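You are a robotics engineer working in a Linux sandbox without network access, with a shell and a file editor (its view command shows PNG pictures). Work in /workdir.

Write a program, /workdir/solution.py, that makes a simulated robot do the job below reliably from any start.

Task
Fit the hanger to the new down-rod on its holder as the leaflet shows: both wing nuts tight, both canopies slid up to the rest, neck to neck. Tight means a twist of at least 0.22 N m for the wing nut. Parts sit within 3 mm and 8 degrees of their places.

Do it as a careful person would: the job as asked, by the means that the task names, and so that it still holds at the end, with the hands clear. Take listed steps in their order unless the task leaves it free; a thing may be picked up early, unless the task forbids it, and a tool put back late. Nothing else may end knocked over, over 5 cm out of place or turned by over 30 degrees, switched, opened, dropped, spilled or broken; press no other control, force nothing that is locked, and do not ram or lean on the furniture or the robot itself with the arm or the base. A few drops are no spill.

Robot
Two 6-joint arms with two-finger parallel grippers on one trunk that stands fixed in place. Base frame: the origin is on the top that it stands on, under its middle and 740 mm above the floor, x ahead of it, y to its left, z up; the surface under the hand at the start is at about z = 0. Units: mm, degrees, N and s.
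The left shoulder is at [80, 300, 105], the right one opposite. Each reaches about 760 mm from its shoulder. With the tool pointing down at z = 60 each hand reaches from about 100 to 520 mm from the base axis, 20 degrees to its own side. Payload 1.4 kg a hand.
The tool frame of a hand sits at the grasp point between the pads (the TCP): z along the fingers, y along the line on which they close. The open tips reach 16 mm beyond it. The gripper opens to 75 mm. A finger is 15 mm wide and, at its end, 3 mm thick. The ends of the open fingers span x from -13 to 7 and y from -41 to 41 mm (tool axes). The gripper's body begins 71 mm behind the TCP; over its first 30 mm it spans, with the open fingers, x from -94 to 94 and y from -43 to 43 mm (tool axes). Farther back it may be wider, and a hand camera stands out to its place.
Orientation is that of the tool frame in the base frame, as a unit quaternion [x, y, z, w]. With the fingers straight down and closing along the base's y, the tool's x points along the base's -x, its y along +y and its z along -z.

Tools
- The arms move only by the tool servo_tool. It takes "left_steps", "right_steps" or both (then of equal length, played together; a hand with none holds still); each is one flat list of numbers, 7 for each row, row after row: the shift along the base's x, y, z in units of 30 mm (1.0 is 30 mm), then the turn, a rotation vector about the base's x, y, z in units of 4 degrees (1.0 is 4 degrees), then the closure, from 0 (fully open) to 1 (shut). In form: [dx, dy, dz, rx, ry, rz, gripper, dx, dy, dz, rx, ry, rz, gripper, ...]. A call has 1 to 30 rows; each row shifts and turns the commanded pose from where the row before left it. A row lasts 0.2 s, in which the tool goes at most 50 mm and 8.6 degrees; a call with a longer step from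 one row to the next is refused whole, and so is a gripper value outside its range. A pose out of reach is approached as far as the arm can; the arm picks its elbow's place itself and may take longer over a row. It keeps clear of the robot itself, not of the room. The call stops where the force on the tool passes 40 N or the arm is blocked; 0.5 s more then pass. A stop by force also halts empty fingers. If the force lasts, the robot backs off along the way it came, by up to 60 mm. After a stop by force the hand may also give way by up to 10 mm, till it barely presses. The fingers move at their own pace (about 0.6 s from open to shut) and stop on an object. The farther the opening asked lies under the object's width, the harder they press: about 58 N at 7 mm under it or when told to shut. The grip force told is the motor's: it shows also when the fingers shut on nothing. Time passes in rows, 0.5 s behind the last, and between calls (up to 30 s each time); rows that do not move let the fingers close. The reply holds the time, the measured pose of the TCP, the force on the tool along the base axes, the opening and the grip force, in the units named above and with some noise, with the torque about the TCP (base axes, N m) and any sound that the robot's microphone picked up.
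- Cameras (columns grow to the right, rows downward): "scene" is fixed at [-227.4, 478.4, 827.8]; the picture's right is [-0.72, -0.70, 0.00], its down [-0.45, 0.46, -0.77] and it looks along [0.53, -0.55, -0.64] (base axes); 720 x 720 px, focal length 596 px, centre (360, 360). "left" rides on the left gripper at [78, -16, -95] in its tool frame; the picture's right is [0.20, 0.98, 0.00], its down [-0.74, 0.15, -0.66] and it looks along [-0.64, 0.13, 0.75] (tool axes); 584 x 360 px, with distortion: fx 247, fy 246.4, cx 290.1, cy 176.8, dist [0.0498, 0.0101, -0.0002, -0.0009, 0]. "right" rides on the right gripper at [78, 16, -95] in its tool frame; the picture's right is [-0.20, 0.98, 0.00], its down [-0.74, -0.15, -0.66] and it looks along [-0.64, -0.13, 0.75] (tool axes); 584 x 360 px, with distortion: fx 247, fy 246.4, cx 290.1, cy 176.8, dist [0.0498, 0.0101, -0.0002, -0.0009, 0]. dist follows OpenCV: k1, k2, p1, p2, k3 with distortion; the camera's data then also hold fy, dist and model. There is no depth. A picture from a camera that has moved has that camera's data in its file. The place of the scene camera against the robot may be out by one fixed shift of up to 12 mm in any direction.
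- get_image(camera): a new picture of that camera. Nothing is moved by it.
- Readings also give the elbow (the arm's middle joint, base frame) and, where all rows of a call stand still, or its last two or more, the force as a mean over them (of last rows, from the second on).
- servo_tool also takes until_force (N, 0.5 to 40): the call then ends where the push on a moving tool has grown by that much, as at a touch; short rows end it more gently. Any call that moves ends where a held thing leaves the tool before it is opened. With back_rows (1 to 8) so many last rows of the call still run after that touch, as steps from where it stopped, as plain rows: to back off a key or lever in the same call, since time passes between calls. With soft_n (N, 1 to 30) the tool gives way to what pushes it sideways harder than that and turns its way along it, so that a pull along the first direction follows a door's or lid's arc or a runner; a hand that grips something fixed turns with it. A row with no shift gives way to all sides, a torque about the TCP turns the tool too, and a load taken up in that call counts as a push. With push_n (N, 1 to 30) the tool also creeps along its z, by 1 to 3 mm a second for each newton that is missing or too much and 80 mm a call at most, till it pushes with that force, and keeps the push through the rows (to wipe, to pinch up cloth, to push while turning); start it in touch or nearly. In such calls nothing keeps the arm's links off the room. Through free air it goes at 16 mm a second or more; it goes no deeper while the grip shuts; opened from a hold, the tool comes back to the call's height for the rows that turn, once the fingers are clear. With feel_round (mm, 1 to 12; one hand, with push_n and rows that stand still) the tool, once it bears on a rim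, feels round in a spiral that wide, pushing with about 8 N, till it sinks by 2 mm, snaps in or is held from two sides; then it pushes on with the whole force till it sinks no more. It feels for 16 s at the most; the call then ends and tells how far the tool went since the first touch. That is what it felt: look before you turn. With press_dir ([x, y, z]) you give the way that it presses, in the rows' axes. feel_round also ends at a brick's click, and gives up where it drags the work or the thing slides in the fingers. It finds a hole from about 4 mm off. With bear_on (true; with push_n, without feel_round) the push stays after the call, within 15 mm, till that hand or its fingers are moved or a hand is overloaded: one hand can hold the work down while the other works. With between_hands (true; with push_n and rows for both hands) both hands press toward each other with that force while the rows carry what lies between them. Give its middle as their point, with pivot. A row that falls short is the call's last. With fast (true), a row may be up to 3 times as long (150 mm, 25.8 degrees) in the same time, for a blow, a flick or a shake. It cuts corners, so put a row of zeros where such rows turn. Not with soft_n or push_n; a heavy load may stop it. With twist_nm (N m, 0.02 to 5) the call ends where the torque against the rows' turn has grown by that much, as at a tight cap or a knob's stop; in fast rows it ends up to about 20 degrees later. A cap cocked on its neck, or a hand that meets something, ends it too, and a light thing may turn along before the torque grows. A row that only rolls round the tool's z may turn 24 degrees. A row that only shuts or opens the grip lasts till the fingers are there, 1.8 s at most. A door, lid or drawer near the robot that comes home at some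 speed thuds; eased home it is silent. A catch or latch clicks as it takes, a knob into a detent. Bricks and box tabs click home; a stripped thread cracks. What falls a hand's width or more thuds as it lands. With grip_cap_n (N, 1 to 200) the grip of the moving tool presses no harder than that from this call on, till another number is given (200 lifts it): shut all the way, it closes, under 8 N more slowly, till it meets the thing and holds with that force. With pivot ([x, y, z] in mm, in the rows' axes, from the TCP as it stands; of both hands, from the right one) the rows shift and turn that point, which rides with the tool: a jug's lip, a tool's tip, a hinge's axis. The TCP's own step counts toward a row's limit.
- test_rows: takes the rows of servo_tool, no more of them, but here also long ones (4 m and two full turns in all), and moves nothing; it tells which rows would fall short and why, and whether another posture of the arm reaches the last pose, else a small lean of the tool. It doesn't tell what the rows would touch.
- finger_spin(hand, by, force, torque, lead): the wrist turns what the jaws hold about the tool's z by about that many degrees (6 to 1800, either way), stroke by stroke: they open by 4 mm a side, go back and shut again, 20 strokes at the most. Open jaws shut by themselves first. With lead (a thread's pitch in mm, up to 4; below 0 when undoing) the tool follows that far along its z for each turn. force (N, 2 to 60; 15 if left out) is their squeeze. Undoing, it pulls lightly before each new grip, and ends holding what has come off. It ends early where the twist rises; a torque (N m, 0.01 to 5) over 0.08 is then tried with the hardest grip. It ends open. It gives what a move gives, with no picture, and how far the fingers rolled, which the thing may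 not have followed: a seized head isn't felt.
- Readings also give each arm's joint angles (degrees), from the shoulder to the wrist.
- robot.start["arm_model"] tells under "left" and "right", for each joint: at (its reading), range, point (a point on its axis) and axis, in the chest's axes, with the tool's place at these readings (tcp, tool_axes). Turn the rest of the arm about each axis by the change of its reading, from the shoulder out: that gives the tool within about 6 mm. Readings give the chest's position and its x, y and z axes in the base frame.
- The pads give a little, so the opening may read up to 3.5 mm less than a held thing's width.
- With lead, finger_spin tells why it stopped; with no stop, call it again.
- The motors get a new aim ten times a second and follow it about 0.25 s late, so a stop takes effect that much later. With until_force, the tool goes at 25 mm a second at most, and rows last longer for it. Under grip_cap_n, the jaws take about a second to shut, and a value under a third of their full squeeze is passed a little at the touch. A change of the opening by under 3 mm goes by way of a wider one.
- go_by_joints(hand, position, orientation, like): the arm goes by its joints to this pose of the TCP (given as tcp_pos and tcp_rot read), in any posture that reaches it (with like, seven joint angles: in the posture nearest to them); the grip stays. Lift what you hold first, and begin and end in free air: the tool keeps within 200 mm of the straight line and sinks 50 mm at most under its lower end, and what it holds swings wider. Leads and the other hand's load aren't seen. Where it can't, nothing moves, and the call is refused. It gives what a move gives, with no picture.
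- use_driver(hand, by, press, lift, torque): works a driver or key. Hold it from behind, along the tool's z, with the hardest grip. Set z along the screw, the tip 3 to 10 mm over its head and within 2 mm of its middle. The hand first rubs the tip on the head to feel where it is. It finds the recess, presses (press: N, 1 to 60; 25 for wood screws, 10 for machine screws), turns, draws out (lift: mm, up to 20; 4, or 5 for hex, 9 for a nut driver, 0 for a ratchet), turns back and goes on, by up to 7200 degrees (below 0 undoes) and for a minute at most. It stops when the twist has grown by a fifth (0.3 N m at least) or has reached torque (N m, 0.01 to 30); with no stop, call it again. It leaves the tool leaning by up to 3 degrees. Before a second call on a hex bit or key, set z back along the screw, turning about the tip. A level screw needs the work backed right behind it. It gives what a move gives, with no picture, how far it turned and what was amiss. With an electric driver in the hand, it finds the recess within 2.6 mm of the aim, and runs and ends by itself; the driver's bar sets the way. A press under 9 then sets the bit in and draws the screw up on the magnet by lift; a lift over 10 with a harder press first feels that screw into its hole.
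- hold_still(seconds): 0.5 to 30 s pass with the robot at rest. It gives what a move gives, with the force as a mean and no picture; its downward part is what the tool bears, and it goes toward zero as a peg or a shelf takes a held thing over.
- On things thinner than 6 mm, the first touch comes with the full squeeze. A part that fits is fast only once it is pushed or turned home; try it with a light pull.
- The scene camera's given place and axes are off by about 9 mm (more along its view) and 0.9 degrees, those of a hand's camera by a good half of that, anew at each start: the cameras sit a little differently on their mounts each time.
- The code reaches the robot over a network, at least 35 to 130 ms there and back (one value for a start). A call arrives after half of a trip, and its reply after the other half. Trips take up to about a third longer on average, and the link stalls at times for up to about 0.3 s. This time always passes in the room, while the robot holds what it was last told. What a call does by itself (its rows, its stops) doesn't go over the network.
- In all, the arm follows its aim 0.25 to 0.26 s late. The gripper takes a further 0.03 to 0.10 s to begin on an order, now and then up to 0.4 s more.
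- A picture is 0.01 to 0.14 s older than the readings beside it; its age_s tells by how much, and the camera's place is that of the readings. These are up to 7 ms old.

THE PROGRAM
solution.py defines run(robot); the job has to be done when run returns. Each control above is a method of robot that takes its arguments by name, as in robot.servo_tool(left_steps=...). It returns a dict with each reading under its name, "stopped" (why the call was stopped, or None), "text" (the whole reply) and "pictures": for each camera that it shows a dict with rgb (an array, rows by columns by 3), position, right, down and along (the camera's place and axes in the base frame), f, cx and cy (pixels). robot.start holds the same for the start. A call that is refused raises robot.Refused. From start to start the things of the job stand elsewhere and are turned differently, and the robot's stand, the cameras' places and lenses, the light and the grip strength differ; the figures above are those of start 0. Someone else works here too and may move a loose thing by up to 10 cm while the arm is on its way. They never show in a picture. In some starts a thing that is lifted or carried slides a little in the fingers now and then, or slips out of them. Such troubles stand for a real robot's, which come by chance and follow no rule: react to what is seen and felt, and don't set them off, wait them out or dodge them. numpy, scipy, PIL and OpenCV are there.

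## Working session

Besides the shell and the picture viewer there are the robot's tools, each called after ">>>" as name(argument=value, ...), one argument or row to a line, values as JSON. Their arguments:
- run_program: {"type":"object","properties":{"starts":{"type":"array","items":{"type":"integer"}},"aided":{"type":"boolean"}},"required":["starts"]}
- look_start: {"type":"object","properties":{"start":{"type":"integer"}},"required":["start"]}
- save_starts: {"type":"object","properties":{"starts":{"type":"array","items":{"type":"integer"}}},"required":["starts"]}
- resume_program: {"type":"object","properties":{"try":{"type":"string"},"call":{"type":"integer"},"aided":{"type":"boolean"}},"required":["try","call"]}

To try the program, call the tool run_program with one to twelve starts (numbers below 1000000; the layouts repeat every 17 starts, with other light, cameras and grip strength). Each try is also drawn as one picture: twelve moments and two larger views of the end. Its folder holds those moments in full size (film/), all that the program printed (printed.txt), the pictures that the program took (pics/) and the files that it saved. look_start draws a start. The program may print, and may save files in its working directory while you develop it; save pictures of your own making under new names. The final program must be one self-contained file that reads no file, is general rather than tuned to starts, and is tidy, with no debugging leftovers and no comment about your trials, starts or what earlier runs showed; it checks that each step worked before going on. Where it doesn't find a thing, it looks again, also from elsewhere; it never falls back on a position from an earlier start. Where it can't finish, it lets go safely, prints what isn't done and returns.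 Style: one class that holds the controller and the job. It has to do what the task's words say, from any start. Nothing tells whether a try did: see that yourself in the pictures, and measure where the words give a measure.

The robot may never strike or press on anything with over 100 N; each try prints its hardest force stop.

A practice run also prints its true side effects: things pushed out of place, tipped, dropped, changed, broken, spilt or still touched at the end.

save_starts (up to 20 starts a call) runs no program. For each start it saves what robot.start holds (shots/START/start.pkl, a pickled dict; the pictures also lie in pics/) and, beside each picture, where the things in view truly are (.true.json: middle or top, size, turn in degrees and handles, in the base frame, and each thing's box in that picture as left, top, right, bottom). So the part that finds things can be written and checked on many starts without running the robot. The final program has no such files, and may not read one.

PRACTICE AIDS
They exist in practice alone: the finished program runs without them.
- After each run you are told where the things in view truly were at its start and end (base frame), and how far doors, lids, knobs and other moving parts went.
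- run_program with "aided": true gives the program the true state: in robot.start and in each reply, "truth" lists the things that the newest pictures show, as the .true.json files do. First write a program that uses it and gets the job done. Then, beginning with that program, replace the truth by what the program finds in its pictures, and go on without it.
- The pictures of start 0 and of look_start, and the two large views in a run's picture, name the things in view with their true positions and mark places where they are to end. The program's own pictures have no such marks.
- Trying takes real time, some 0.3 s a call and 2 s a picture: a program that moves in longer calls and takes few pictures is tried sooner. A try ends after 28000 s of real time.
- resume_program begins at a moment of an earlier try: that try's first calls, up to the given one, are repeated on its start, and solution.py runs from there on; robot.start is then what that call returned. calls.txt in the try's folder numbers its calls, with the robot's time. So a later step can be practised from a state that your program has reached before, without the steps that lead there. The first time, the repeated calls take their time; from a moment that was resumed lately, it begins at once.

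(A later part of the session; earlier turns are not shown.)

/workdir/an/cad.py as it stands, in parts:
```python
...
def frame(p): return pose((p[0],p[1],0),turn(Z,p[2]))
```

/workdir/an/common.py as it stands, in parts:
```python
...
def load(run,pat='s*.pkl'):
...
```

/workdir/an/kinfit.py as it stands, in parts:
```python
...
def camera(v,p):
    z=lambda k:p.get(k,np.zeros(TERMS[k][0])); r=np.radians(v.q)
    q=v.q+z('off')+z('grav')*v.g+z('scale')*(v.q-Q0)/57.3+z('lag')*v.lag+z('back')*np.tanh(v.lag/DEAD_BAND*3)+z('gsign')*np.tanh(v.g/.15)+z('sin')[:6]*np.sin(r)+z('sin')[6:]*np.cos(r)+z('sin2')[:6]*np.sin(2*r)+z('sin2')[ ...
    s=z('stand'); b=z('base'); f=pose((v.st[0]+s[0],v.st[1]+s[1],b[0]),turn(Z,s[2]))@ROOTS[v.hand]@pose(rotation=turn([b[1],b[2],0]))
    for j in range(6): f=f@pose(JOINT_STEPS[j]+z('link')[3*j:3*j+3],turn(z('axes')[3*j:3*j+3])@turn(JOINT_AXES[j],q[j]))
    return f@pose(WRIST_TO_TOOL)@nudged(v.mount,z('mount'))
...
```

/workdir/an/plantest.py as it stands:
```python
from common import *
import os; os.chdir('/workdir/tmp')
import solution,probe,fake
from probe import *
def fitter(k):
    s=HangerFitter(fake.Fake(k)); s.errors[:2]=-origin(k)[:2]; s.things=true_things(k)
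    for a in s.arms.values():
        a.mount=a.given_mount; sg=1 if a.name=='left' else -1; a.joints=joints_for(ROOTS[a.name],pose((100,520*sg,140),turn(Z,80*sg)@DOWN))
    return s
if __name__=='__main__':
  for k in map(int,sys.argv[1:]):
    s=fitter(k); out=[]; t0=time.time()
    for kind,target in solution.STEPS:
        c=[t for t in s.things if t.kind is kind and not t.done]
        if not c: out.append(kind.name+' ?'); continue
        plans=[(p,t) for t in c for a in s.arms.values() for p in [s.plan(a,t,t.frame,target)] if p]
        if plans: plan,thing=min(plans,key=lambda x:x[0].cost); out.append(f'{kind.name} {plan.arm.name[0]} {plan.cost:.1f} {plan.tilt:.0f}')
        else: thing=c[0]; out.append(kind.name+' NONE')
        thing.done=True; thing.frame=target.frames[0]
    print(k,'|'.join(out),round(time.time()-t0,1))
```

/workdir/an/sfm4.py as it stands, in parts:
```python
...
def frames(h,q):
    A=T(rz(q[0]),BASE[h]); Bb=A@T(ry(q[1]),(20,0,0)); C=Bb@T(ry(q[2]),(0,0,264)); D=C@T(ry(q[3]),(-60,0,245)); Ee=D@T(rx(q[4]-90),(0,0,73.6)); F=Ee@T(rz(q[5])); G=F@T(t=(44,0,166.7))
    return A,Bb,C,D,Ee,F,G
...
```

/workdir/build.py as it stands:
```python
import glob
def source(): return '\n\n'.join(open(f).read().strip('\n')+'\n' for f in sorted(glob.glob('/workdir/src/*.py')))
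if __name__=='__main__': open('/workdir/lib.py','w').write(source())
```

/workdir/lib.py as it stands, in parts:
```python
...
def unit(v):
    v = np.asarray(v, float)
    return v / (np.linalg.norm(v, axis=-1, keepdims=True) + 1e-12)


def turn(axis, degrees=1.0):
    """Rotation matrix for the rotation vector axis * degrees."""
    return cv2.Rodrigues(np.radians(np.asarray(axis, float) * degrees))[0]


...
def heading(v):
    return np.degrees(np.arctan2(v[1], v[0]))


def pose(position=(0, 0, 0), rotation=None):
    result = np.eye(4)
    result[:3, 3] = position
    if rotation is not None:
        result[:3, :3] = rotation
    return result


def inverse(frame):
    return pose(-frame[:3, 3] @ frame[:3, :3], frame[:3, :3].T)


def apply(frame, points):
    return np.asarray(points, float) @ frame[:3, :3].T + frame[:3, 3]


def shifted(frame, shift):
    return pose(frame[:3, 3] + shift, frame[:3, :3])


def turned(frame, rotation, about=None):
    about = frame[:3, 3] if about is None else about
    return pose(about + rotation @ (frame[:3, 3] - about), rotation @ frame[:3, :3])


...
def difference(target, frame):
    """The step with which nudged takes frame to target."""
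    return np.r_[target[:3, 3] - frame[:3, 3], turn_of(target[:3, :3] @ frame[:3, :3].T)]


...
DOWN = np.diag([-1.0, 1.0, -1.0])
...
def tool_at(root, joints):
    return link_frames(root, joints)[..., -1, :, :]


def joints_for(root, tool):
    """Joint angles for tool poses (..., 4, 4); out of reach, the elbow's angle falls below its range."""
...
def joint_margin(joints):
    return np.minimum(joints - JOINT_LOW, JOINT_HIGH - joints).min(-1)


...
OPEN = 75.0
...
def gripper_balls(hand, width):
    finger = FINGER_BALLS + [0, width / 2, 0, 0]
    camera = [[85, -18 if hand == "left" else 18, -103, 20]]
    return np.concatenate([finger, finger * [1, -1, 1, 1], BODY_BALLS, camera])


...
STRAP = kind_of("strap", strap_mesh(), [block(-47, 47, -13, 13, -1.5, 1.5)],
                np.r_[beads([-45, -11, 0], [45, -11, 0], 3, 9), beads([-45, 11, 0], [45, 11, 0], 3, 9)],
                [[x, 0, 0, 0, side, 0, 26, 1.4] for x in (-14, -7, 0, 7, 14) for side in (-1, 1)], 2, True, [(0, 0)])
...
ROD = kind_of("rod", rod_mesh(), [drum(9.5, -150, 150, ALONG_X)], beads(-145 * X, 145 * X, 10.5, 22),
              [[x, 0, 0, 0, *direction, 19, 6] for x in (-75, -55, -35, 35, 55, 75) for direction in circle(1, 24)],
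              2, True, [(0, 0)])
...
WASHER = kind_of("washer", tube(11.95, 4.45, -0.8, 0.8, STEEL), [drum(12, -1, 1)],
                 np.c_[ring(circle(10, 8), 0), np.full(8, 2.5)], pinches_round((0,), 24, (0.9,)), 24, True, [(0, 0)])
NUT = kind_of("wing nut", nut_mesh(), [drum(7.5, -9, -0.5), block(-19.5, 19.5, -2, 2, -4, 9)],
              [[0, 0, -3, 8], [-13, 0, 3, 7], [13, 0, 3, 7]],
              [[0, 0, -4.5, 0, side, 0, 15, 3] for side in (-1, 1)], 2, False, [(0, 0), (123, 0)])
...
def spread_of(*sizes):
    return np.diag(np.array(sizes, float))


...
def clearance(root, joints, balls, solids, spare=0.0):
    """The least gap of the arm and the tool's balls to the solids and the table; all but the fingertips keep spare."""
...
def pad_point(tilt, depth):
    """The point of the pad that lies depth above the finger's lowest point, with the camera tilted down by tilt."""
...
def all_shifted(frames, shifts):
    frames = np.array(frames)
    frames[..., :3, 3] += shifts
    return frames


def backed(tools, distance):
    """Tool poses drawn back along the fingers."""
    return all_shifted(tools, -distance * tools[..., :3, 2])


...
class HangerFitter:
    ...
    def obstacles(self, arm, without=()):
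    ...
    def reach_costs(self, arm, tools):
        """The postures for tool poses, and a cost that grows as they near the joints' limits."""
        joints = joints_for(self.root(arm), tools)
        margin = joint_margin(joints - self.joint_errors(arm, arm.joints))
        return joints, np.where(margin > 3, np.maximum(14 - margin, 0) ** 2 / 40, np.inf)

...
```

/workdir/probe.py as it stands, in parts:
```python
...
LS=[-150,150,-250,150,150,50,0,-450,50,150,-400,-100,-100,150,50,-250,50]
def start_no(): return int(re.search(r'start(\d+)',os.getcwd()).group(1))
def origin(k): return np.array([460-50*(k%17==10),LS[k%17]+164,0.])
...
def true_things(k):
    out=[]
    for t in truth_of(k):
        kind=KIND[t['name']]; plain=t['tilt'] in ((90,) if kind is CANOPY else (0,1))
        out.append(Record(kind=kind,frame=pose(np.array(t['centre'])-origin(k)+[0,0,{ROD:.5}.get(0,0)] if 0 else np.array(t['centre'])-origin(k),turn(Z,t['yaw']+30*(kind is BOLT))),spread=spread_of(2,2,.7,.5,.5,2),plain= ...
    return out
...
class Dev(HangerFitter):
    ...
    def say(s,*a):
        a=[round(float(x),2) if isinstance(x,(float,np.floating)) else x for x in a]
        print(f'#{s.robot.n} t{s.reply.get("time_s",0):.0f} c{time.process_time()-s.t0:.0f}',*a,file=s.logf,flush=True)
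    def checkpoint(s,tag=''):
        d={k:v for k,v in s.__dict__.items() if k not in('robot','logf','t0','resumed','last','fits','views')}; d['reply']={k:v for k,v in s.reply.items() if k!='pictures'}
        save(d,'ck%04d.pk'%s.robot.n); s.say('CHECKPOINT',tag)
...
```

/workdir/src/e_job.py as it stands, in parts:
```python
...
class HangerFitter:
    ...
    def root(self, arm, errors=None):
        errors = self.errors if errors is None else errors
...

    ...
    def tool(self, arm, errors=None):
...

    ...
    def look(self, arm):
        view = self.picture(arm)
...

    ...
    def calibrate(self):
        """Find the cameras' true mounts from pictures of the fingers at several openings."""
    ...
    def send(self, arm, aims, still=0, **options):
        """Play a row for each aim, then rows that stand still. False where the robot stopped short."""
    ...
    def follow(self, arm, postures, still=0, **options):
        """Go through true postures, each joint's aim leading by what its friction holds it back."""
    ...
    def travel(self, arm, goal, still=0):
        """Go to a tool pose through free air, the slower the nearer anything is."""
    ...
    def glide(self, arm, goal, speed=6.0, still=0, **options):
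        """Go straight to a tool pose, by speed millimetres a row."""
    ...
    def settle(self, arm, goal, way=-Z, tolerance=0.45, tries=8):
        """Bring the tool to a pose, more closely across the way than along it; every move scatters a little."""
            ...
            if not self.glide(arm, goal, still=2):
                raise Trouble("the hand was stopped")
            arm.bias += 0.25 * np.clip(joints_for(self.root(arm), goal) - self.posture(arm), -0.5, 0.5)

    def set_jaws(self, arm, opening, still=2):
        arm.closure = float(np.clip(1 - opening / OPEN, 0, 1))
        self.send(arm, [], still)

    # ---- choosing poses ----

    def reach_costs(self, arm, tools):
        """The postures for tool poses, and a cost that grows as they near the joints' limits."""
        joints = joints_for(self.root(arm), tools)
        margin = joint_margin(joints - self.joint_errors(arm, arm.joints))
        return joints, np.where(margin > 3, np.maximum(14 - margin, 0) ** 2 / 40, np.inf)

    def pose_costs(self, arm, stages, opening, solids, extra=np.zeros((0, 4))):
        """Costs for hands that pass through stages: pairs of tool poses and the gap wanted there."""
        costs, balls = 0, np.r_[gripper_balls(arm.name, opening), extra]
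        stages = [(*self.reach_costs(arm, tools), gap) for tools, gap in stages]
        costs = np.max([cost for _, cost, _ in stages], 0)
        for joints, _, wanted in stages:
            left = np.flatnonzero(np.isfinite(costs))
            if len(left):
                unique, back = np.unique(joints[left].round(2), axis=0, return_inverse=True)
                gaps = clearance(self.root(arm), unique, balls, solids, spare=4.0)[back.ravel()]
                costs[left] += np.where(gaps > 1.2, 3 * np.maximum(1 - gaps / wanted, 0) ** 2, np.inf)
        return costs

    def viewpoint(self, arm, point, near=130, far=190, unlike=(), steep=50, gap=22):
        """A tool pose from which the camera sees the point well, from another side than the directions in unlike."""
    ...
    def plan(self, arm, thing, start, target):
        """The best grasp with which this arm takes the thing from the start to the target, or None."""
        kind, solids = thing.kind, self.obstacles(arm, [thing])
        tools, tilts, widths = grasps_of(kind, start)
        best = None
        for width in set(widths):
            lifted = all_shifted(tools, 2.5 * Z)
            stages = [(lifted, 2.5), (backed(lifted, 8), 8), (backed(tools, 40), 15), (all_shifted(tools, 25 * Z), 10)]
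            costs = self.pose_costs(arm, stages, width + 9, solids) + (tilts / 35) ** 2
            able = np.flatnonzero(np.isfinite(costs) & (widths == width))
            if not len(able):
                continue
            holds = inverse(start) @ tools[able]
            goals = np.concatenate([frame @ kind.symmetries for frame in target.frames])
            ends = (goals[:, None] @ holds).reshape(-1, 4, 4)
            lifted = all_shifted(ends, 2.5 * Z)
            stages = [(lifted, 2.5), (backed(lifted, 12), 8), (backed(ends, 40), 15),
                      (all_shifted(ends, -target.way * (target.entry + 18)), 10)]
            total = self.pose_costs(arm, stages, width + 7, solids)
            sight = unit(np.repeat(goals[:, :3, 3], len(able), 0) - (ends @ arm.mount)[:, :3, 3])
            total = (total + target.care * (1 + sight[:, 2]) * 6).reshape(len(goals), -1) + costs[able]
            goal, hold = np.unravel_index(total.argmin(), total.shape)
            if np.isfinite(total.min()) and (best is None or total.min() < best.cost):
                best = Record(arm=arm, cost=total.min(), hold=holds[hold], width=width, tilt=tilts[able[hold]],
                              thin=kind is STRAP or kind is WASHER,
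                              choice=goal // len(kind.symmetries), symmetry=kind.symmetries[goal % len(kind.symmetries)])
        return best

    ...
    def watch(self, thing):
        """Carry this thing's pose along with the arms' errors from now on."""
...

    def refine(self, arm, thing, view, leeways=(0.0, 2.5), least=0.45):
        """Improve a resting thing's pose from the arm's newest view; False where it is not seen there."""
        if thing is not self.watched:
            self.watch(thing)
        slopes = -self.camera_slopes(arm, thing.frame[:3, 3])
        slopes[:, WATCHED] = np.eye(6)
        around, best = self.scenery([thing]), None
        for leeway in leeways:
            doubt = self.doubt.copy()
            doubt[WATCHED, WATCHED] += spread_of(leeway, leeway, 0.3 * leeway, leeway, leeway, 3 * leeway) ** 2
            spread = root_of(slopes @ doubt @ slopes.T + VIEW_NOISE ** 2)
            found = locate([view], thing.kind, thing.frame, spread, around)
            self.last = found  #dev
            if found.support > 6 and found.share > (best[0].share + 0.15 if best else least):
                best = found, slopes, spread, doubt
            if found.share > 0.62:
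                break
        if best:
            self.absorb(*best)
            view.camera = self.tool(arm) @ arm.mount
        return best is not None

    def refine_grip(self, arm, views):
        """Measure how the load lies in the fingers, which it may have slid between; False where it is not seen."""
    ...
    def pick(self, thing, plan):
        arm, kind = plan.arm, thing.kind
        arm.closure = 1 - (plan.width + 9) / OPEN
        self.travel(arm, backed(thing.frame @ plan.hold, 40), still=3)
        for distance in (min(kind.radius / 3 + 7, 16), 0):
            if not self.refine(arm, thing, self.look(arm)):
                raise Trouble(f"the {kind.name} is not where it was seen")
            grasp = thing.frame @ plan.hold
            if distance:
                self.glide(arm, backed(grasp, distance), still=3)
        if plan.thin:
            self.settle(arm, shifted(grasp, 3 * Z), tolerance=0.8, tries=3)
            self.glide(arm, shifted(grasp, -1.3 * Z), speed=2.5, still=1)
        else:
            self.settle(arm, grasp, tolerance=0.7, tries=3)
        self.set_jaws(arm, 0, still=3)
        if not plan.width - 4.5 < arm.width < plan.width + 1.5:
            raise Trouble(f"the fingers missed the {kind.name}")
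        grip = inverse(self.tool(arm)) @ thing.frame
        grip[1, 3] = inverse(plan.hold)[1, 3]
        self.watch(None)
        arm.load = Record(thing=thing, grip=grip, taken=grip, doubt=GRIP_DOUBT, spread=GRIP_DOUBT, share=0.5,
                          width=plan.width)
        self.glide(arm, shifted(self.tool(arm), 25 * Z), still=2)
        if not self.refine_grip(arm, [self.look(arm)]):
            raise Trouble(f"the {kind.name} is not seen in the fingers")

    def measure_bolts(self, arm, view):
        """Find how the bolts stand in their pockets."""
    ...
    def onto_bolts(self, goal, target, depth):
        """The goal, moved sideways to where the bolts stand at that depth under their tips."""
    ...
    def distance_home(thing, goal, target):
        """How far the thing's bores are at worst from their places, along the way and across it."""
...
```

View /workdir/tmp/a.png

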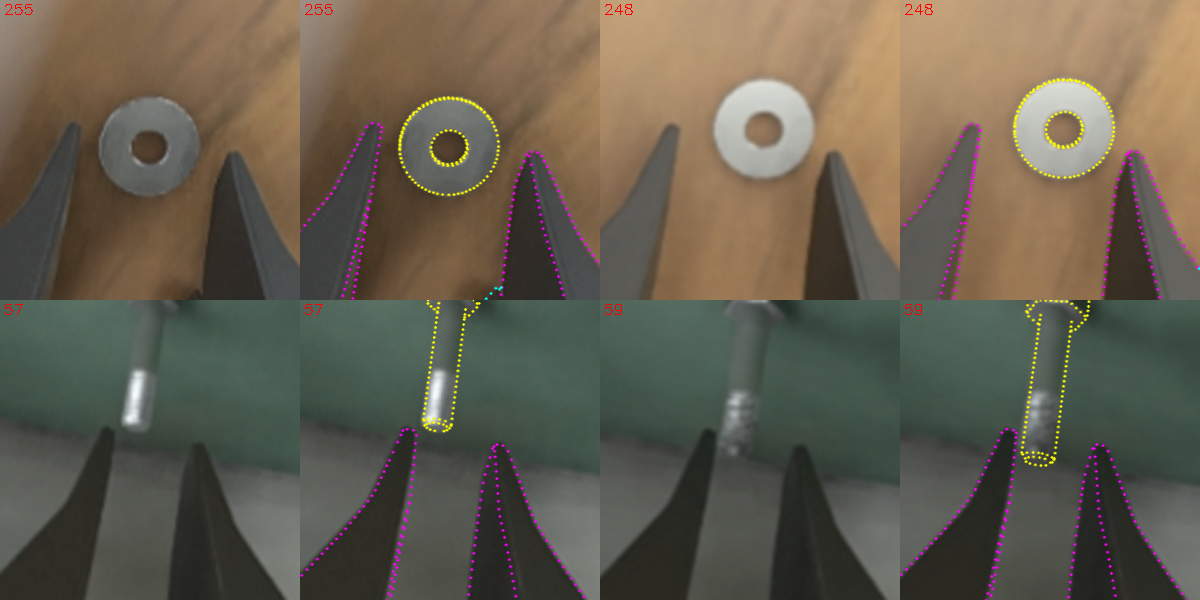

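```bash
cd /workdir
python - <<'E'
p='src/e_job.py'; s=open(p).read()
s=s.replace("leeways=(0.0, 2.5), least=0.45)","leeways=(0.0, 2.5), least=0.33)")
s=s.replace('''    def set_jaws(self, arm, opening, still=2):
        arm.closure = float(np.clip(1 - opening / OPEN, 0, 1))
        self.send(arm, [], still)
''','''    def set_jaws(self, arm, opening, still=2, **options):
        arm.closure = float(np.clip(1 - opening / OPEN, 0, 1))
        self.send(arm, [], still, **options)
''')
s=s.replace("self.set_jaws(arm, 0, still=3)\n","self.set_jaws(arm, 0, still=3, grip_cap_n=plan.force)\n")
s=s.replace("self.glide(arm, shifted(grasp, -1.3 * Z), speed=2.5, still=1)","self.glide(arm, shifted(grasp, -plan.press * Z), speed=2.5, still=1)")
s=s.replace("thin=kind is STRAP or kind is WASHER,","thin=kind is STRAP or kind is WASHER, force=12 if kind is WASHER else 200, press=1.3,")
open(p,'w').write(s)
E
python build.py; cp solution.py sol_stack.py
cat > solution.py <<'E'
import sys; sys.path.insert(0,'/workdir')
from probe import *
import traceback,lib
def park(s,a): s.travel(a,tool_at(s.root(a),np.array([60*(1 if a.name=="left" else -1),-10,100,70,0,0.])))
def run(robot):
    s=Dev(robot); k=start_no()
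    try:
        s.errors[:2]=-origin(k)[:2]; s.things=true_things(k); s.calibrate(); a=s.arms['left']; un=[]
        for p in ((-100,0,0),(-40,-60,20),(-100,150,0)):
            t=s.viewpoint(a,np.array(p,float),220,300,un,gap=38); s.travel(a,t,3); v=s.look(a); un.append(unit(p-v.camera[:3,3]))
        W=[t for t in s.things if t.kind is WASHER]
        trials=[(0,12,1.3),(-15,12,1.3),(0,6,2.5),(-22.5,12,2.5),(15,12,1.3),(0,25,1.3),(-15,25,2.5),(-7.5,12,0.5),(0,200,1.3)]
        for tilt,force,press in trials:
            if not W: break
            w=W[0]; lib.TILTS=np.array([tilt],float)
            plan=s.plan(a,w,w.frame,Record(frames=[w.frame],entry=0,way=-Z,care=1))
            if not plan: s.say('TRIAL no plan',tilt); continue
            plan.force,plan.press=force,press
            try:
                s.pick(w,plan); s.say('TRIAL ok',tilt,force,press,a.width,s.reply['left_gripper_force'],apply(w.frame@inverse(pose(w.frame[:3,3])@pose()),[0,0,0])*0+np.degrees(np.arccos(abs(w.frame[2,2]))))
                s.glide(a,shifted(s.tool(a),-25*Z),speed=4,still=2); s.set_jaws(a,31); a.load=None
                w.frame=pose((*w.frame[:2,3],w.z0),turn(Z,heading(w.frame[:3,0]))) if hasattr(w,'z0') else pose((*w.frame[:2,3],8.8 if w.frame[2,3]>30 else .8))
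            except Trouble as e:
                s.say('TRIAL FAILED',tilt,force,press,a.width,e); a.load=None; s.set_jaws(a,33)
            w.spread=spread_of(4,4,.3,.3,.3,1); s.watch(None)
            s.glide(a,backed(s.tool(a),45),still=3)
            if not s.refine(a,w,s.look(a)): W.pop(0)
    except Exception: s.say(traceback.format_exc())
E
```

```text
(no output)
```

>>> run_program(
  starts=[4,8,25,5],
)

```text
start 4: the program ran to its end; ended at 231 s after 140 calls; force stops 0; side effects: none; picture: runs/013_start4/film.png
truly, at the start (base frame, mm): hanger bolt middle [222.0, 381.0, 21.0], turned 122.0 degrees; hanger bolt middle [603.0, 511.0, 21.0], turned 138.0 degrees; hanger strap middle [261.0, 225.0, 2.0], turned -88.0 degrees; new down-rod middle [153.0, 13.0, 9.0], turned 117.0 degrees; brass bush middle [449.0, 486.0, 17.0], turned -31.0 degrees; rubber reel middle [414.0, 303.0, 9.0], turned -94.0 degrees; hanger strap middle [386.0, 67.0, 2.0], turned -66.0 degrees; wide washer middle [309.0, 494.0, 9.0], turned -123.0 degrees; wide washer middle [357.0, 512.0, 9.0], turned -88.0 degrees; new canopy middle [362.0, -3.0, 26.0], turned 28.0 degrees; new canopy middle [412.0, -343.0, 26.0], turned 100.0 degrees; wing nut middle [363.0, 583.0, 9.0], turned -101.0 degrees; wing nut middle [401.0, 215.0, 9.0], turned 92.0 degrees; yellow test lead middle [287.0, 700.0, 3.0]; yellow plug middle [399.0, 642.0, 7.0], turned -90.0 degrees; yellow plug middle [399.0, 758.0, 7.0], turned -90.0 degrees
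truly, at the end (base frame, mm): hanger bolt middle [222.0, 381.0, 21.0], turned 122.0 degrees; hanger bolt middle [603.0, 511.0, 21.0], turned 138.0 degrees; hanger strap middle [261.0, 225.0, 2.0], turned -88.0 degrees; new down-rod middle [153.0, 13.0, 9.0], turned 117.0 degrees; brass bush middle [449.0, 486.0, 17.0], turned -31.0 degrees; rubber reel middle [414.0, 303.0, 9.0], turned -94.0 degrees; hanger strap middle [386.0, 67.0, 2.0], turned -66.0 degrees; wide washer middle [304.0, 489.0, 9.0], turned -112.0 degrees; wide washer middle [353.0, 513.0, 9.0], turned -98.0 degrees; new canopy middle [362.0, -3.0, 26.0], turned 28.0 degrees; new canopy middle [412.0, -343.0, 26.0], turned 100.0 degrees; wing nut middle [363.0, 583.0, 9.0], turned -101.0 degrees; wing nut middle [401.0, 215.0, 9.0], turned 92.0 degrees; yellow plug middle [399.0, 642.0, 7.0], turned -90.0 degrees; yellow test lead middle [287.0, 700.0, 3.0]; yellow plug middle [399.0, 758.0, 7.0], turned -90.0 degrees

start 8: the program ran to its end; ended at 227 s after 147 calls; force stops 0; side effects: none; picture: runs/013_start8/film.png
truly, at the start (base frame, mm): hanger bolt middle [373.0, 346.0, 29.0], turned 179.0 degrees; hanger bolt middle [190.0, 194.0, 21.0], turned 144.0 degrees; hanger strap middle [274.0, 205.0, 2.0], turned -107.0 degrees; new down-rod middle [156.0, -71.0, 9.0], turned 85.0 degrees; brass bush middle [228.0, 513.0, 9.0], turned 88.0 degrees; rubber reel middle [396.0, 207.0, 9.0], turned 26.0 degrees; hanger strap middle [326.0, -19.0, 4.0], turned -80.0 degrees; wide washer middle [421.0, 341.0, 9.0], turned -116.0 degrees; wide washer middle [361.0, 387.0, 9.0], turned -63.0 degrees; new canopy middle [428.0, -336.0, 26.0], turned -44.0 degrees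; new canopy middle [398.0, -183.0, 26.0], turned 22.0 degrees; wing nut middle [329.0, 495.0, 9.0], turned -56.0 degrees; wing nut middle [593.0, 360.0, 9.0], turned 138.0 degrees; yellow plug middle [399.0, 542.0, 7.0], turned -90.0 degrees; hanger leaflet middle [606.0, 50.0, 214.0], turned -90.0 degrees; yellow test lead middle [287.0, 600.0, 3.0]
truly, at the end (base frame, mm): hanger bolt middle [373.0, 346.0, 29.0], turned 179.0 degrees; hanger bolt middle [190.0, 194.0, 21.0], turned 144.0 degrees; hanger strap middle [274.0, 205.0, 2.0], turned -107.0 degrees; new down-rod middle [156.0, -71.0, 9.0], turned 85.0 degrees; brass bush middle [228.0, 513.0, 9.0], turned 88.0 degrees; rubber reel middle [396.0, 207.0, 9.0], turned 26.0 degrees; hanger strap middle [326.0, -19.0, 4.0], turned -80.0 degrees; wide washer middle [445.0, 337.0, 9.0], turned -156.0 degrees; wide washer middle [361.0, 387.0, 9.0], turned -63.0 degrees; new canopy middle [428.0, -336.0, 26.0], turned -44.0 degrees; new canopy middle [398.0, -183.0, 26.0], turned 22.0 degrees; wing nut middle [329.0, 495.0, 9.0], turned -56.0 degrees; wing nut middle [593.0, 360.0, 9.0], turned 138.0 degrees; yellow plug middle [399.0, 542.0, 7.0], turned -90.0 degrees; yellow test lead middle [287.0, 600.0, 3.0]; yellow plug middle [399.0, 658.0, 7.0], turned -90.0 degrees

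start 25: the program ran to its end; ended at 220 s after 139 calls; force stops 0; side effects: none; picture: runs/013_start25/film.png
truly, at the start (base frame, mm): hanger bolt middle [373.0, 346.0, 29.0], turned 179.0 degrees; hanger bolt middle [190.0, 194.0, 21.0], turned 144.0 degrees; hanger strap middle [274.0, 205.0, 2.0], turned -107.0 degrees; new down-rod middle [156.0, -71.0, 9.0], turned 85.0 degrees; brass bush middle [228.0, 513.0, 9.0], turned 88.0 degrees; rubber reel middle [396.0, 207.0, 9.0], turned 26.0 degrees; hanger strap middle [326.0, -19.0, 4.0], turned -80.0 degrees; wide washer middle [421.0, 341.0, 9.0], turned -116.0 degrees; wide washer middle [361.0, 387.0, 9.0], turned -63.0 degrees; new canopy middle [428.0, -336.0, 26.0], turned -44.0 degrees; new canopy middle [398.0, -183.0, 26.0], turned 22.0 degrees; wing nut middle [329.0, 495.0, 9.0], turned -56.0 degrees; wing nut middle [593.0, 360.0, 9.0], turned 138.0 degrees; yellow plug middle [399.0, 542.0, 7.0], turned -90.0 degrees; hanger leaflet middle [606.0, 50.0, 214.0], turned -90.0 degrees; yellow test lead middle [287.0, 600.0, 3.0]
truly, at the end (base frame, mm): hanger bolt middle [373.0, 346.0, 29.0], turned 179.0 degrees; hanger bolt middle [190.0, 194.0, 21.0], turned 144.0 degrees; hanger strap middle [274.0, 205.0, 2.0], turned -107.0 degrees; new down-rod middle [156.0, -71.0, 9.0], turned 85.0 degrees; brass bush middle [228.0, 513.0, 9.0], turned 88.0 degrees; rubber reel middle [396.0, 207.0, 9.0], turned 26.0 degrees; hanger strap middle [326.0, -19.0, 4.0], turned -80.0 degrees; wide washer middle [436.0, 347.0, 9.0], turned -155.0 degrees; wide washer middle [362.0, 374.0, 9.0], turned -70.0 degrees; new canopy middle [428.0, -336.0, 26.0], turned -44.0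 degrees; new canopy middle [398.0, -183.0, 26.0], turned 22.0 degrees; wing nut middle [329.0, 495.0, 9.0], turned -56.0 degrees; wing nut middle [593.0, 360.0, 9.0], turned 138.0 degrees; yellow plug middle [399.0, 542.0, 7.0], turned -90.0 degrees; yellow test lead middle [287.0, 600.0, 3.0]; yellow plug middle [399.0, 658.0, 7.0], turned -90.0 degrees

start 5: the program ran to its end; ended at 235 s after 145 calls; force stops 0; side effects: none; picture: runs/013_start5/film.png
truly, at the start (base frame, mm): hanger bolt middle [403.0, 335.0, 29.0], turned -5.0 degrees; hanger bolt middle [468.0, 479.0, 21.0], turned -68.0 degrees; hanger strap middle [276.0, 187.0, 2.0], turned -99.0 degrees; new down-rod middle [175.0, -94.0, 9.0], turned 114.0 degrees; brass bush middle [346.0, 301.0, 17.0], turned 178.0 degrees; rubber reel middle [447.0, 92.0, 17.0], turned 92.0 degrees; hanger strap middle [324.0, -17.0, 4.0], turned -105.0 degrees; wide washer middle [402.0, 403.0, 9.0], turned -82.0 degrees; wide washer middle [337.0, 353.0, 9.0], turned -87.0 degrees; new canopy middle [448.0, -50.0, 26.0], turned -4.0 degrees; new canopy middle [345.0, -446.0, 26.0], turned -150.0 degrees; wing nut middle [414.0, 496.0, 9.0], turned 79.0 degrees; wing nut middle [511.0, 532.0, 9.0], turned 111.0 degrees; yellow plug middle [399.0, 542.0, 7.0], turned -90.0 degrees; hanger leaflet middle [606.0, 50.0, 214.0], turned -90.0 degrees; yellow test lead middle [287.0, 600.0, 3.0]
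truly, at the end (base frame, mm): hanger bolt middle [403.0, 335.0, 29.0], turned -5.0 degrees; hanger bolt middle [468.0, 479.0, 21.0], turned -68.0 degrees; hanger strap middle [276.0, 187.0, 2.0], turned -99.0 degrees; new down-rod middle [175.0, -94.0, 9.0], turned 114.0 degrees; brass bush middle [346.0, 301.0, 17.0], turned 178.0 degrees; rubber reel middle [447.0, 92.0, 17.0], turned 92.0 degrees; hanger strap middle [324.0, -17.0, 4.0], turned -105.0 degrees; wide washer middle [400.0, 388.0, 9.0], turned -97.0 degrees; wide washer middle [337.0, 353.0, 9.0], turned -87.0 degrees; new canopy middle [448.0, -50.0, 26.0], turned -4.0 degrees; new canopy middle [345.0, -446.0, 26.0], turned -150.0 degrees; wing nut middle [414.0, 496.0, 9.0], turned 79.0 degrees; wing nut middle [511.0, 532.0, 9.0], turned 111.0 degrees; yellow plug middle [399.0, 542.0, 7.0], turned -90.0 degrees; yellow test lead middle [287.0, 600.0, 3.0]; yellow plug middle [399.0, 658.0, 7.0], turned -90.0 degrees
```

```bash
cd /workdir/runs; for d in 013*; do echo $d; grep -A8 "Traceback" $d/log.txt | tail -3; grep "TRIAL" $d/log.txt | cut -c1-150; done
```

```text
013_start25
#28 t37 c9 TRIAL ok 0 12 1.3 23.6 7.8 [0.25 0.25 0.25]
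#43 t63 c11 TRIAL ok -15 12 1.3 21.4 14.5 [0.46 0.46 0.46]
#54 t84 c12 TRIAL FAILED 0 6 2.5 28.7 the fingers missed the washer
#67 t107 c14 TRIAL ok -22.5 12 2.5 21.3 15.6 [1.85 1.85 1.85]
#80 t128 c16 TRIAL ok 15 12 1.3 21.8 10.0 [0.13 0.13 0.13]
#95 t151 c18 TRIAL ok 0 25 1.3 4.0 0.1 [1.49 1.49 1.49]
#108 t174 c20 TRIAL ok -15 25 2.5 21.2 22.8 [3.11 3.11 3.11]
#121 t194 c22 TRIAL ok -7.5 12 0.5 21.7 13.4 [0.74 0.74 0.74]
#135 t214 c23 TRIAL ok 0 200 1.3 22.2 58.9 [0.27 0.27 0.27]
013_start4
#27 t37 c9 TRIAL ok 0 12 1.3 21.9 7.7 [1. 1. 1.]
#42 t64 c13 TRIAL ok -15 12 1.3 21.9 8.1 [0.4 0.4 0.4]
#54 t89 c14 TRIAL FAILED 0 6 2.5 26.8 the fingers missed the washer
#68 t112 c16 TRIAL ok -22.5 12 2.5 22.1 10.6 [2.01 2.01 2.01]
#82 t140 c17 TRIAL ok 15 12 1.3 21.8 8.5 [0.82 0.82 0.82]
#95 t159 c19 TRIAL ok 0 25 1.3 21.1 24.0 [0.23 0.23 0.23]
#108 t178 c20 TRIAL ok -15 25 2.5 21.4 21.2 [1.67 1.67 1.67]
#123 t204 c22 TRIAL ok -7.5 12 0.5 21.8 8.9 [0.19 0.19 0.19]
#136 t224 c24 TRIAL ok 0 200 1.3 20.9 49.5 [0.24 0.24 0.24]
013_start5
#28 t41 c9 TRIAL ok 0 12 1.3 22.2 8.6 [0.09 0.09 0.09]
#43 t66 c11 TRIAL ok -15 12 1.3 21.5 15.6 [0.48 0.48 0.48]
#57 t92 c13 TRIAL ok 0 6 2.5 21.8 6.6 [0.25 0.25 0.25]
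#72 t117 c14 TRIAL ok -22.5 12 2.5 21.2 7.5 [0.76 0.76 0.76]
#86 t142 c16 TRIAL ok 15 12 1.3 21.4 13.4 [0.53 0.53 0.53]
#100 t163 c18 TRIAL ok 0 25 1.3 21.4 21.4 [0.28 0.28 0.28]
#114 t184 c19 TRIAL ok -15 25 2.5 21.2 22.0 [0.23 0.23 0.23]
#128 t204 c21 TRIAL ok -7.5 12 0.5 21.7 15.1 [0.46 0.46 0.46]
#141 t227 c23 TRIAL ok 0 200 1.3 20.9 56.9 [0.87 0.87 0.87]
013_start8
#28 t41 c10 TRIAL ok 0 12 1.3 21.6 13.4 [0.49 0.49 0.49]
#41 t64 c11 TRIAL ok -15 12 1.3 21.3 12.7 [0.21 0.21 0.21]
#56 t88 c13 TRIAL ok 0 6 2.5 22.1 3.7 [1.22 1.22 1.22]
#71 t112 c15 TRIAL ok -22.5 12 2.5 21.5 15.5 [1.07 1.07 1.07]
#86 t136 c17 TRIAL ok 15 12 1.3 21.7 12.1 [0.62 0.62 0.62]
#99 t157 c18 TRIAL ok 0 25 1.3 21.3 20.8 [0.85 0.85 0.85]
#114 t179 c20 TRIAL ok -15 25 2.5 21.5 22.6 [0.32 0.32 0.32]
#129 t201 c22 TRIAL ok -7.5 12 0.5 21.7 12.5 [0.29 0.29 0.29]
#143 t220 c23 TRIAL ok 0 200 1.3 22.3 58.4 [0.21 0.21 0.21]
```

```bash
cd /workdir
cd an && cat > t2.py <<'E'
from plantest import *
import lib
for k in (0,1,2,5,6,7,10,11):
    s=fitter(k); s.things=[]
    stack=[Record(kind=STRAP,frame=pose((0,-32,63.5),turn(Z,90))),Record(kind=ROD,frame=pose((0,-199,52.5),turn(Z,90)))]
    s.things=stack
    for y in (0,-64):
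        out=[]
        for a in s.arms.values():
            sol=s.obstacles(a); r=[]
            for tilt in (-37.5,-30,-22.5,-15,-7.5,0,7.5,15,30):
                yaws=np.arange(0,360,5); tools=np.array([pose((0,y,81),turn(Z,w)@DOWN@turn(Y,-tilt))@pose(-pad_point(tilt,3)) for w in yaws])
                j,c=s.reach_costs(a,tools); ok=joint_margin(j)>6; ok&=clearance(s.root(a),j,gripper_balls(a.name,24),sol,spare=4)>3
                best=cur=0
                for i in range(144):
                    cur=cur+1 if ok[i%72] and (not cur or abs(j[i%72,5]-j[(i-1)%72,5])<40) else 0; best=max(best,cur)
                r.append(max(best-1,0)*5)
            if max(r): out.append(f'{a.name[0]} {r}')
        print(k,LS[k],y,*out)
E
python t2.py
```

```text
0 -150 0 l [15, 15, 10, 10, 0, 0, 0, 30, 135] r [15, 10, 10, 0, 0, 0, 0, 0, 120]
0 -150 -64 l [5, 5, 0, 0, 0, 0, 0, 0, 90] r [20, 20, 15, 10, 5, 0, 0, 115, 145]
1 150 0 l [35, 30, 35, 40, 40, 55, 75, 205, 175]
1 150 -64 l [35, 30, 35, 40, 40, 60, 80, 200, 175]
2 -250 0 l [0, 0, 0, 0, 0, 0, 0, 0, 40] r [20, 20, 20, 20, 15, 0, 0, 145, 155]
2 -250 -64 r [30, 30, 25, 25, 30, 35, 80, 180, 170]
5 50 0 l [30, 30, 35, 35, 40, 60, 85, 195, 175]
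5 50 -64 l [30, 30, 25, 25, 30, 35, 80, 180, 170]
6 0 0 l [30, 30, 30, 30, 30, 40, 85, 180, 170]
6 0 -64 l [25, 25, 25, 20, 20, 10, 35, 155, 160]
7 -450 0 r [35, 30, 35, 40, 40, 55, 75, 205, 175]
7 -450 -64 r [35, 30, 35, 40, 40, 60, 80, 200, 175]
10 -400 0 r [40, 40, 45, 55, 65, 65, 85, 220, 190]
10 -400 -64 r [40, 40, 45, 50, 50, 55, 70, 220, 190]
11 -100 0 l [25, 20, 20, 15, 10, 0, 0, 130, 150] r [5, 0, 0, 0, 0, 0, 0, 0, 75]
11 -100 -64 l [15, 15, 10, 5, 0, 0, 0, 0, 130] r [15, 15, 10, 5, 0, 0, 0, 0, 130]
```

```bash
cd /workdir && python - <<'E'
p='src/e_job.py'; s=open(p).read()
s=s.replace('''                      (all_shifted(ends, -target.way * (target.entry + 18)), 10)]
''','''                      (all_shifted(ends, -target.way * (target.entry + 18)), 10)]
            stages += [(turned(np.eye(4), turn(Z, -angle), target.marks[0]) @ lifted, 6)
                       for angle in np.arange(target.sweep, 0, -30)]
''')
s=s.replace('''        costs = np.max([cost for _, cost, _ in stages], 0)
''','''        costs = np.max([cost for _, cost, _ in stages], 0)
        costs[np.abs(np.array([joints[:, 5] for joints, _, _ in stages]).__array__().ptp(0)) > 250] = np.inf
''') if 0 else s
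s=s.replace('''        self.set_jaws(arm, 0, still=3, grip_cap_n=plan.force)
''','''        self.shut(arm, plan.force)
''')
s=s.replace('''    # ---- choosing poses ----
''','''    def shut(self, arm, force):
        for _ in range(4):
            before = arm.width
            self.set_jaws(arm, 0, still=2, grip_cap_n=force)
            if abs(arm.width - before) < 0.5 or self.reply[arm.name + "_gripper_force"] > 0.5 * min(force, 50):
                break

    # ---- choosing poses ----
''')
s+='''
    # ---- the wing nuts ----

    def stroke(self, arm, axis, start, angle, **options):
        """Turn the hand clockwise about the upright axis, from the tool pose start, following the thread."""
        angles = np.linspace(0, angle, int(abs(angle) / 7.5) + 2)[1:]
        tools = [shifted(turned(start, turn(Z, -part), axis), -LEAD * part / 360 * Z) for part in angles]
        return self.follow(arm, joints_for(self.root(arm), np.array(tools)), **options)
'''
s=s.replace("PECKS =","LEAD = 1.25\nPECKS =")
open(p,'w').write(s)
s=open('sol_stack.py').read()
s=s.replace("bolts=bolts)","bolts=bolts,sweep=0)")
s=s.replace("        s.checkpoint('end')\n","        s.checkpoint('end'); import nutx; nutx.go(s)\n")
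open('sol_stack.py','w').write(s)
E
cat > nutx.py <<'E'
from probe import *
def go(s):
    k=1; y=-64*k
    for sweep in (150,120,90):
        target=Record(frames=[pose((0,y,76),turn(Z,w)) for w in range(0,180,15)],entry=9.2,way=-Z,care=.3,marks=np.array([[0,y,67.3]]),bolts=[k],sweep=sweep)
        plans=[(p,t) for t in s.things if t.kind is NUT and not t.done for a in [s.busy] for p in [s.plan(a,t,t.frame,target)] if p]
        if plans: break
    plan,thing=min(plans,key=lambda x:x[0].cost); a=plan.arm; s.say('PLAN nut',sweep,plan.cost,plan.tilt)
    s.travel(a,s.viewpoint(a,thing.frame[:3,3]),3); s.refine(a,thing,s.look(a)); s.pick(thing,plan); s.say('picked',a.width)
    goal=target.frames[plan.choice]@plan.symmetry; load=a.load
    def tool_for(depth): return shifted(s.onto_bolts(goal,target,depth),(depth-target.entry)*-Z)@inverse(load.grip)
    s.travel(a,tool_for(-18),still=2); v=s.look(a); s.refine_grip(a,[v]); s.measure_bolts(a,v)
    s.glide(a,tool_for(-5),still=3); v=s.look(a); s.refine_grip(a,[v]); s.measure_bolts(a,v)
    s.settle(a,tool_for(-2),tries=4)
    s.nut=Record(goal=goal,target=target,plan=plan,thing=thing,sweep=sweep); s.checkpoint('nut hover')
    more(s)
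def more(s):
    N=s.nut; goal,target,plan,thing,sweep=N.goal,N.target,N.plan,N.thing,N.sweep; a=plan.arm; load=a.load
    def tool_for(depth): return shifted(s.onto_bolts(goal,target,depth),(depth-target.entry)*-Z)@inverse(load.grip)
    def state(tag):
        s.refine_grip(a,[s.look(a)]); left,off=s.distance_home(thing,goal,target); s.say('NUT',tag,'depth',target.entry-left,'off',off,a.force,s.reply[a.name+'_torque'],a.width)
    s.glide(a,tool_for(3),speed=2,still=2); state('pressed')
    axis=apply(s.bolts[1].frame,21*Z); start=tool_for(3)
    for part in range(0,sweep,30):
        ok=s.stroke(a,axis,shifted(turned(start,turn(Z,-part),axis),-LEAD*part/360*Z),30,still=1,twist_nm=.25); state(f'turned {part+30} {ok}')
    s.checkpoint('first stroke')
    s.set_jaws(a,50); a.load=None; thing.spread=spread_of(.5,.5,.7,2,2,4); s.watch(None); s.refine(a,thing,s.look(a)); s.say('NUT open',thing.frame[:3,3],heading(thing.frame[:3,0]))
    hold=plan.hold; w0=heading(goal[:3,0])-sweep+90; z=thing.frame[2,3]
    for n in range(6):
        begin=pose((*axis[:2],z),turn(Z,w0))@hold
        s.stroke(a,axis,turned(begin,turn(Z,-90),axis),-90,still=1); s.glide(a,begin,still=2)
        thing.spread=spread_of(.5,.5,.7,1,1,6); s.watch(None); s.refine(a,thing,s.look(a)); s.say('NUT before',thing.frame[:3,3],heading(thing.frame[:3,0]),w0)
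        s.shut(a,200); wd=a.width
        ok=s.stroke(a,axis,begin,90,still=1,twist_nm=.25); s.say('NUT stroke',n,ok,wd,a.width,a.force,s.reply[a.name+'_torque'],difference(turned(begin,turn(Z,-90),axis),s.tool(a)))
        s.set_jaws(a,50); z-=LEAD/4; thing.frame=shifted(turned(thing.frame,turn(Z,-90)),-LEAD/4*Z)
    s.checkpoint('strokes')
E
python build.py; cp sol_stack.py solution.py; echo "012_start8 242" > resume.txt
```

```text
(no output)
```

>>> resume_program(
  try="012_start8",
  call=242,
  aided=true,
)

```text
start 8: the program ran to its end; ended at 574 s after 121 calls; force stops 0; side effects: none; picture: runs/014_start8/film.png
truly, at the start (base frame, mm): hanger bolt middle [373.0, 346.0, 29.0], turned 179.0 degrees; hanger bolt middle [190.0, 194.0, 21.0], turned 144.0 degrees; hanger strap middle [274.0, 205.0, 2.0], turned -107.0 degrees; new down-rod middle [156.0, -71.0, 9.0], turned 85.0 degrees; brass bush middle [228.0, 513.0, 9.0], turned 88.0 degrees; rubber reel middle [396.0, 207.0, 9.0], turned 26.0 degrees; hanger strap middle [326.0, -19.0, 4.0], turned -80.0 degrees; wide washer middle [421.0, 341.0, 9.0], turned -116.0 degrees; wide washer middle [361.0, 387.0, 9.0], turned -63.0 degrees; new canopy middle [428.0, -336.0, 26.0], turned -44.0 degrees; new canopy middle [398.0, -183.0, 26.0], turned 22.0 degrees; wing nut middle [329.0, 495.0, 9.0], turned -56.0 degrees; wing nut middle [593.0, 360.0, 9.0], turned 138.0 degrees; yellow plug middle [399.0, 542.0, 7.0], turned -90.0 degrees; hanger leaflet middle [606.0, 50.0, 214.0], turned -90.0 degrees; yellow test lead middle [287.0, 600.0, 3.0]
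truly, at the end (base frame, mm): hanger bolt middle [460.0, 150.0, 56.0], turned 145.0 degrees; hanger bolt middle [460.0, 214.0, 56.0], turned -30.0 degrees; hanger strap middle [460.0, 182.0, 42.0], turned 90.0 degrees; new down-rod middle [459.0, 16.0, 53.0], turned -90.0 degrees; rubber reel middle [461.0, 213.0, 53.0], turned -117.0 degrees; hanger strap middle [460.0, 182.0, 63.0], turned 89.0 degrees; wide washer middle [460.0, 151.0, 66.0], turned -113.0 degrees; wide washer middle [460.0, 214.0, 66.0], turned 83.0 degrees; new canopy middle [428.0, -336.0, 26.0], turned -44.0 degrees; wing nut middle [460.0, 150.0, 81.0], turned 92.0 degrees; wing nut middle [593.0, 360.0, 9.0], turned 138.0 degrees; hanger leaflet middle [606.0, 50.0, 214.0], turned -90.0 degrees; yellow plug middle [399.0, 542.0, 7.0], turned -90.0 degrees
```

```bash
cd /workdir/runs; grep "try\|home\|PLAN\|picked\|NUT\|CHECK\|refine wing" 014_start8/log.txt | cut -c1-200; grep -i "sound\|heard\|click\|stopped" 014_start8/texts.txt | sort | uniq -c | head; cd ../an; python show.py 014_start8 $(grep "NUT\|nut hover" ../runs/014_start8/log.txt | grep -v "stroke " | sed 's/#\([0-9]*\).*/\1/' | sed -n '2p;3p;7p;8p;9p;10p;11p;14p') plain r=34 s=300 c=4
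```

```text
#242 t378 c0 CHECKPOINT 7
#242 t378 c1 PLAN washer left 0.67 -22.5
#255 t397 c3 picked 21.5
#262 t410 c4 try 0 -2.66 depth 7.14 off 1.37
#264 t412 c6 home (np.float64(-0.71388821773742), np.float64(0.8075513591609011))
#267 t418 c7 CHECKPOINT 8
#267 t418 c7 PLAN washer left 0.67 -22.5
#278 t439 c9 picked 21.7
#288 t452 c11 try 0 -2.69 depth 7.32 off 0.78
#290 t453 c11 home (np.float64(0.6554785598200539), np.float64(1.8529735299461125))
#293 t457 c12 CHECKPOINT end
#293 t457 c12 PLAN nut 150 4.21 15.0
#295 t462 c12   refine wing nut True 0.82 187 [-0.25  0.47  0.57  0.28 -0.09  0.  ] [-131.31  281.25    9.29]
#297 t469 c13   refine wing nut True 0.84 90 [ 0.23 -0.02  0.25 -0.   -0.07 -0.02] [-130.93  281.82    9.36]
#299 t471 c13   refine wing nut True 0.8 97 [-0.02 -0.04  0.2  -0.   -0.03 -0.  ] [-130.92  281.98    9.49]
#305 t479 c13 picked 13.9
#313 t491 c15 CHECKPOINT nut hover
#315 t493 c15 NUT pressed depth 2.98 off 0.77 [ 2.5 -1.3  7. ] [0.06, 0.06, 0.0] 13.9
#317 t495 c15 NUT turned 30 True depth 1.85 off 0.49 [ 6.1 -2.1  4.5] [0.09, 0.07, 0.12] 13.9
#319 t497 c16 NUT turned 60 True depth 2.39 off 0.66 [ 4.7 -3.   3.9] [0.1, 0.04, 0.12] 13.9
#321 t500 c16 NUT turned 90 True depth 2.27 off 0.9 [-6.7  0.6 -3.2] [0.01, -0.09, 0.1] 13.9
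#323 t502 c17 NUT turned 120 True depth 2.21 off 0.63 [-7.   2.4 -2.4] [0.02, -0.04, 0.09] 13.9
#325 t504 c17 NUT turned 150 True depth 2.34 off 0.36 [ 5.  -2.5  6.9] [0.07, -0.06, 0.08] 13.9
#325 t504 c17 CHECKPOINT first stroke
#327 t506 c17   refine wing nut True 0.78 104 [-0.19 -0.36  0.93  1.22 -0.3   2.18] [  0.14 -63.9   83.67]
#327 t506 c17 NUT open [  0.14 -63.9   83.67] -102.59
#330 t511 c18   refine wing nut True 0.78 137 [-0.35 -0.35 -0.46 -0.15 -0.2  -0.09] [ -0.14 -64.17  83.26]
#330 t511 c18 NUT before [ -0.14 -64.17  83.26] -102.68 -15.0
#332 t516 c18 NUT stroke 0 True 37.3 37.3 [-6.2  0.8  0.4] [-0.01, -0.06, 0.11] [ 0.55  1.99 -1.14  0.93 -0.32 -0.41]
#336 t522 c19   refine wing nut True 0.69 113 [0.03 0.01 0.26 0.38 0.41 1.51] [ -0.12 -64.17  83.18]
#336 t522 c19 NUT before [ -0.12 -64.17  83.18] 168.83 -15.0
#338 t527 c19 NUT stroke 1 True 14.0 14.0 [ 0.1 -0.7  4. ] [0.0, -0.05, 0.1] [ 0.03  0.45 -0.01  0.36 -0.38 -0.64]
#342 t534 c19   refine wing nut True 0.74 135 [-0.09 -0.07 -0.02 -0.13 -0.05  1.37] [ -0.19 -64.22  82.85]
#342 t534 c19 NUT before [ -0.19 -64.22  82.85] 80.21 -15.0
#344 t539 c19 NUT stroke 2 True 37.4 37.4 [-6.8  0.4 -0.6] [-0.01, -0.08, 0.06] [ 0.24  0.83  0.89  0.13 -0.26 -0.49]
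#348 t544 c20   refine wing nut True 0.72 111 [-0.01 -0.01  0.11  0.21  0.48  2.51] [ -0.2  -64.23  82.64]
#348 t544 c20 NUT before [ -0.2  -64.23  82.64] -7.29 -15.0
#350 t550 c20 NUT stroke 3 True 13.9 13.9 [-6.9  1.3 -0.1] [0.0, -0.06, 0.1] [ 0.02  0.64  0.21  0.73  0.06 -0.55]
#354 t556 c21   refine wing nut True 0.74 135 [-0.1   0.05 -0.16 -0.07 -0.18  3.12] [ -0.28 -64.19  82.18]
#354 t556 c21 NUT before [ -0.28 -64.19  82.18] -94.17 -15.0
#356 t561 c21 NUT stroke 4 True 37.0 37.0 [-7.2  1.9  0.6] [0.07, -0.08, 0.11] [-0.35 -0.15  1.06  0.21 -0.34 -0.31]
#360 t567 c21   refine wing nut True 0.65 105 [ 0.07  0.09  0.18 -0.12  0.51  2.79] [ -0.22 -64.12  82.03]
#360 t567 c21 NUT before [ -0.22 -64.12  82.03] 178.62 -15.0
#362 t572 c21 NUT stroke 5 True 13.3 13.3 [-7.2  0.8  0.7] [0.02, -0.04, 0.08] [-0.57  1.01  0.37  0.43 -0.47 -0.47]
#363 t574 c21 CHECKPOINT strokes
```

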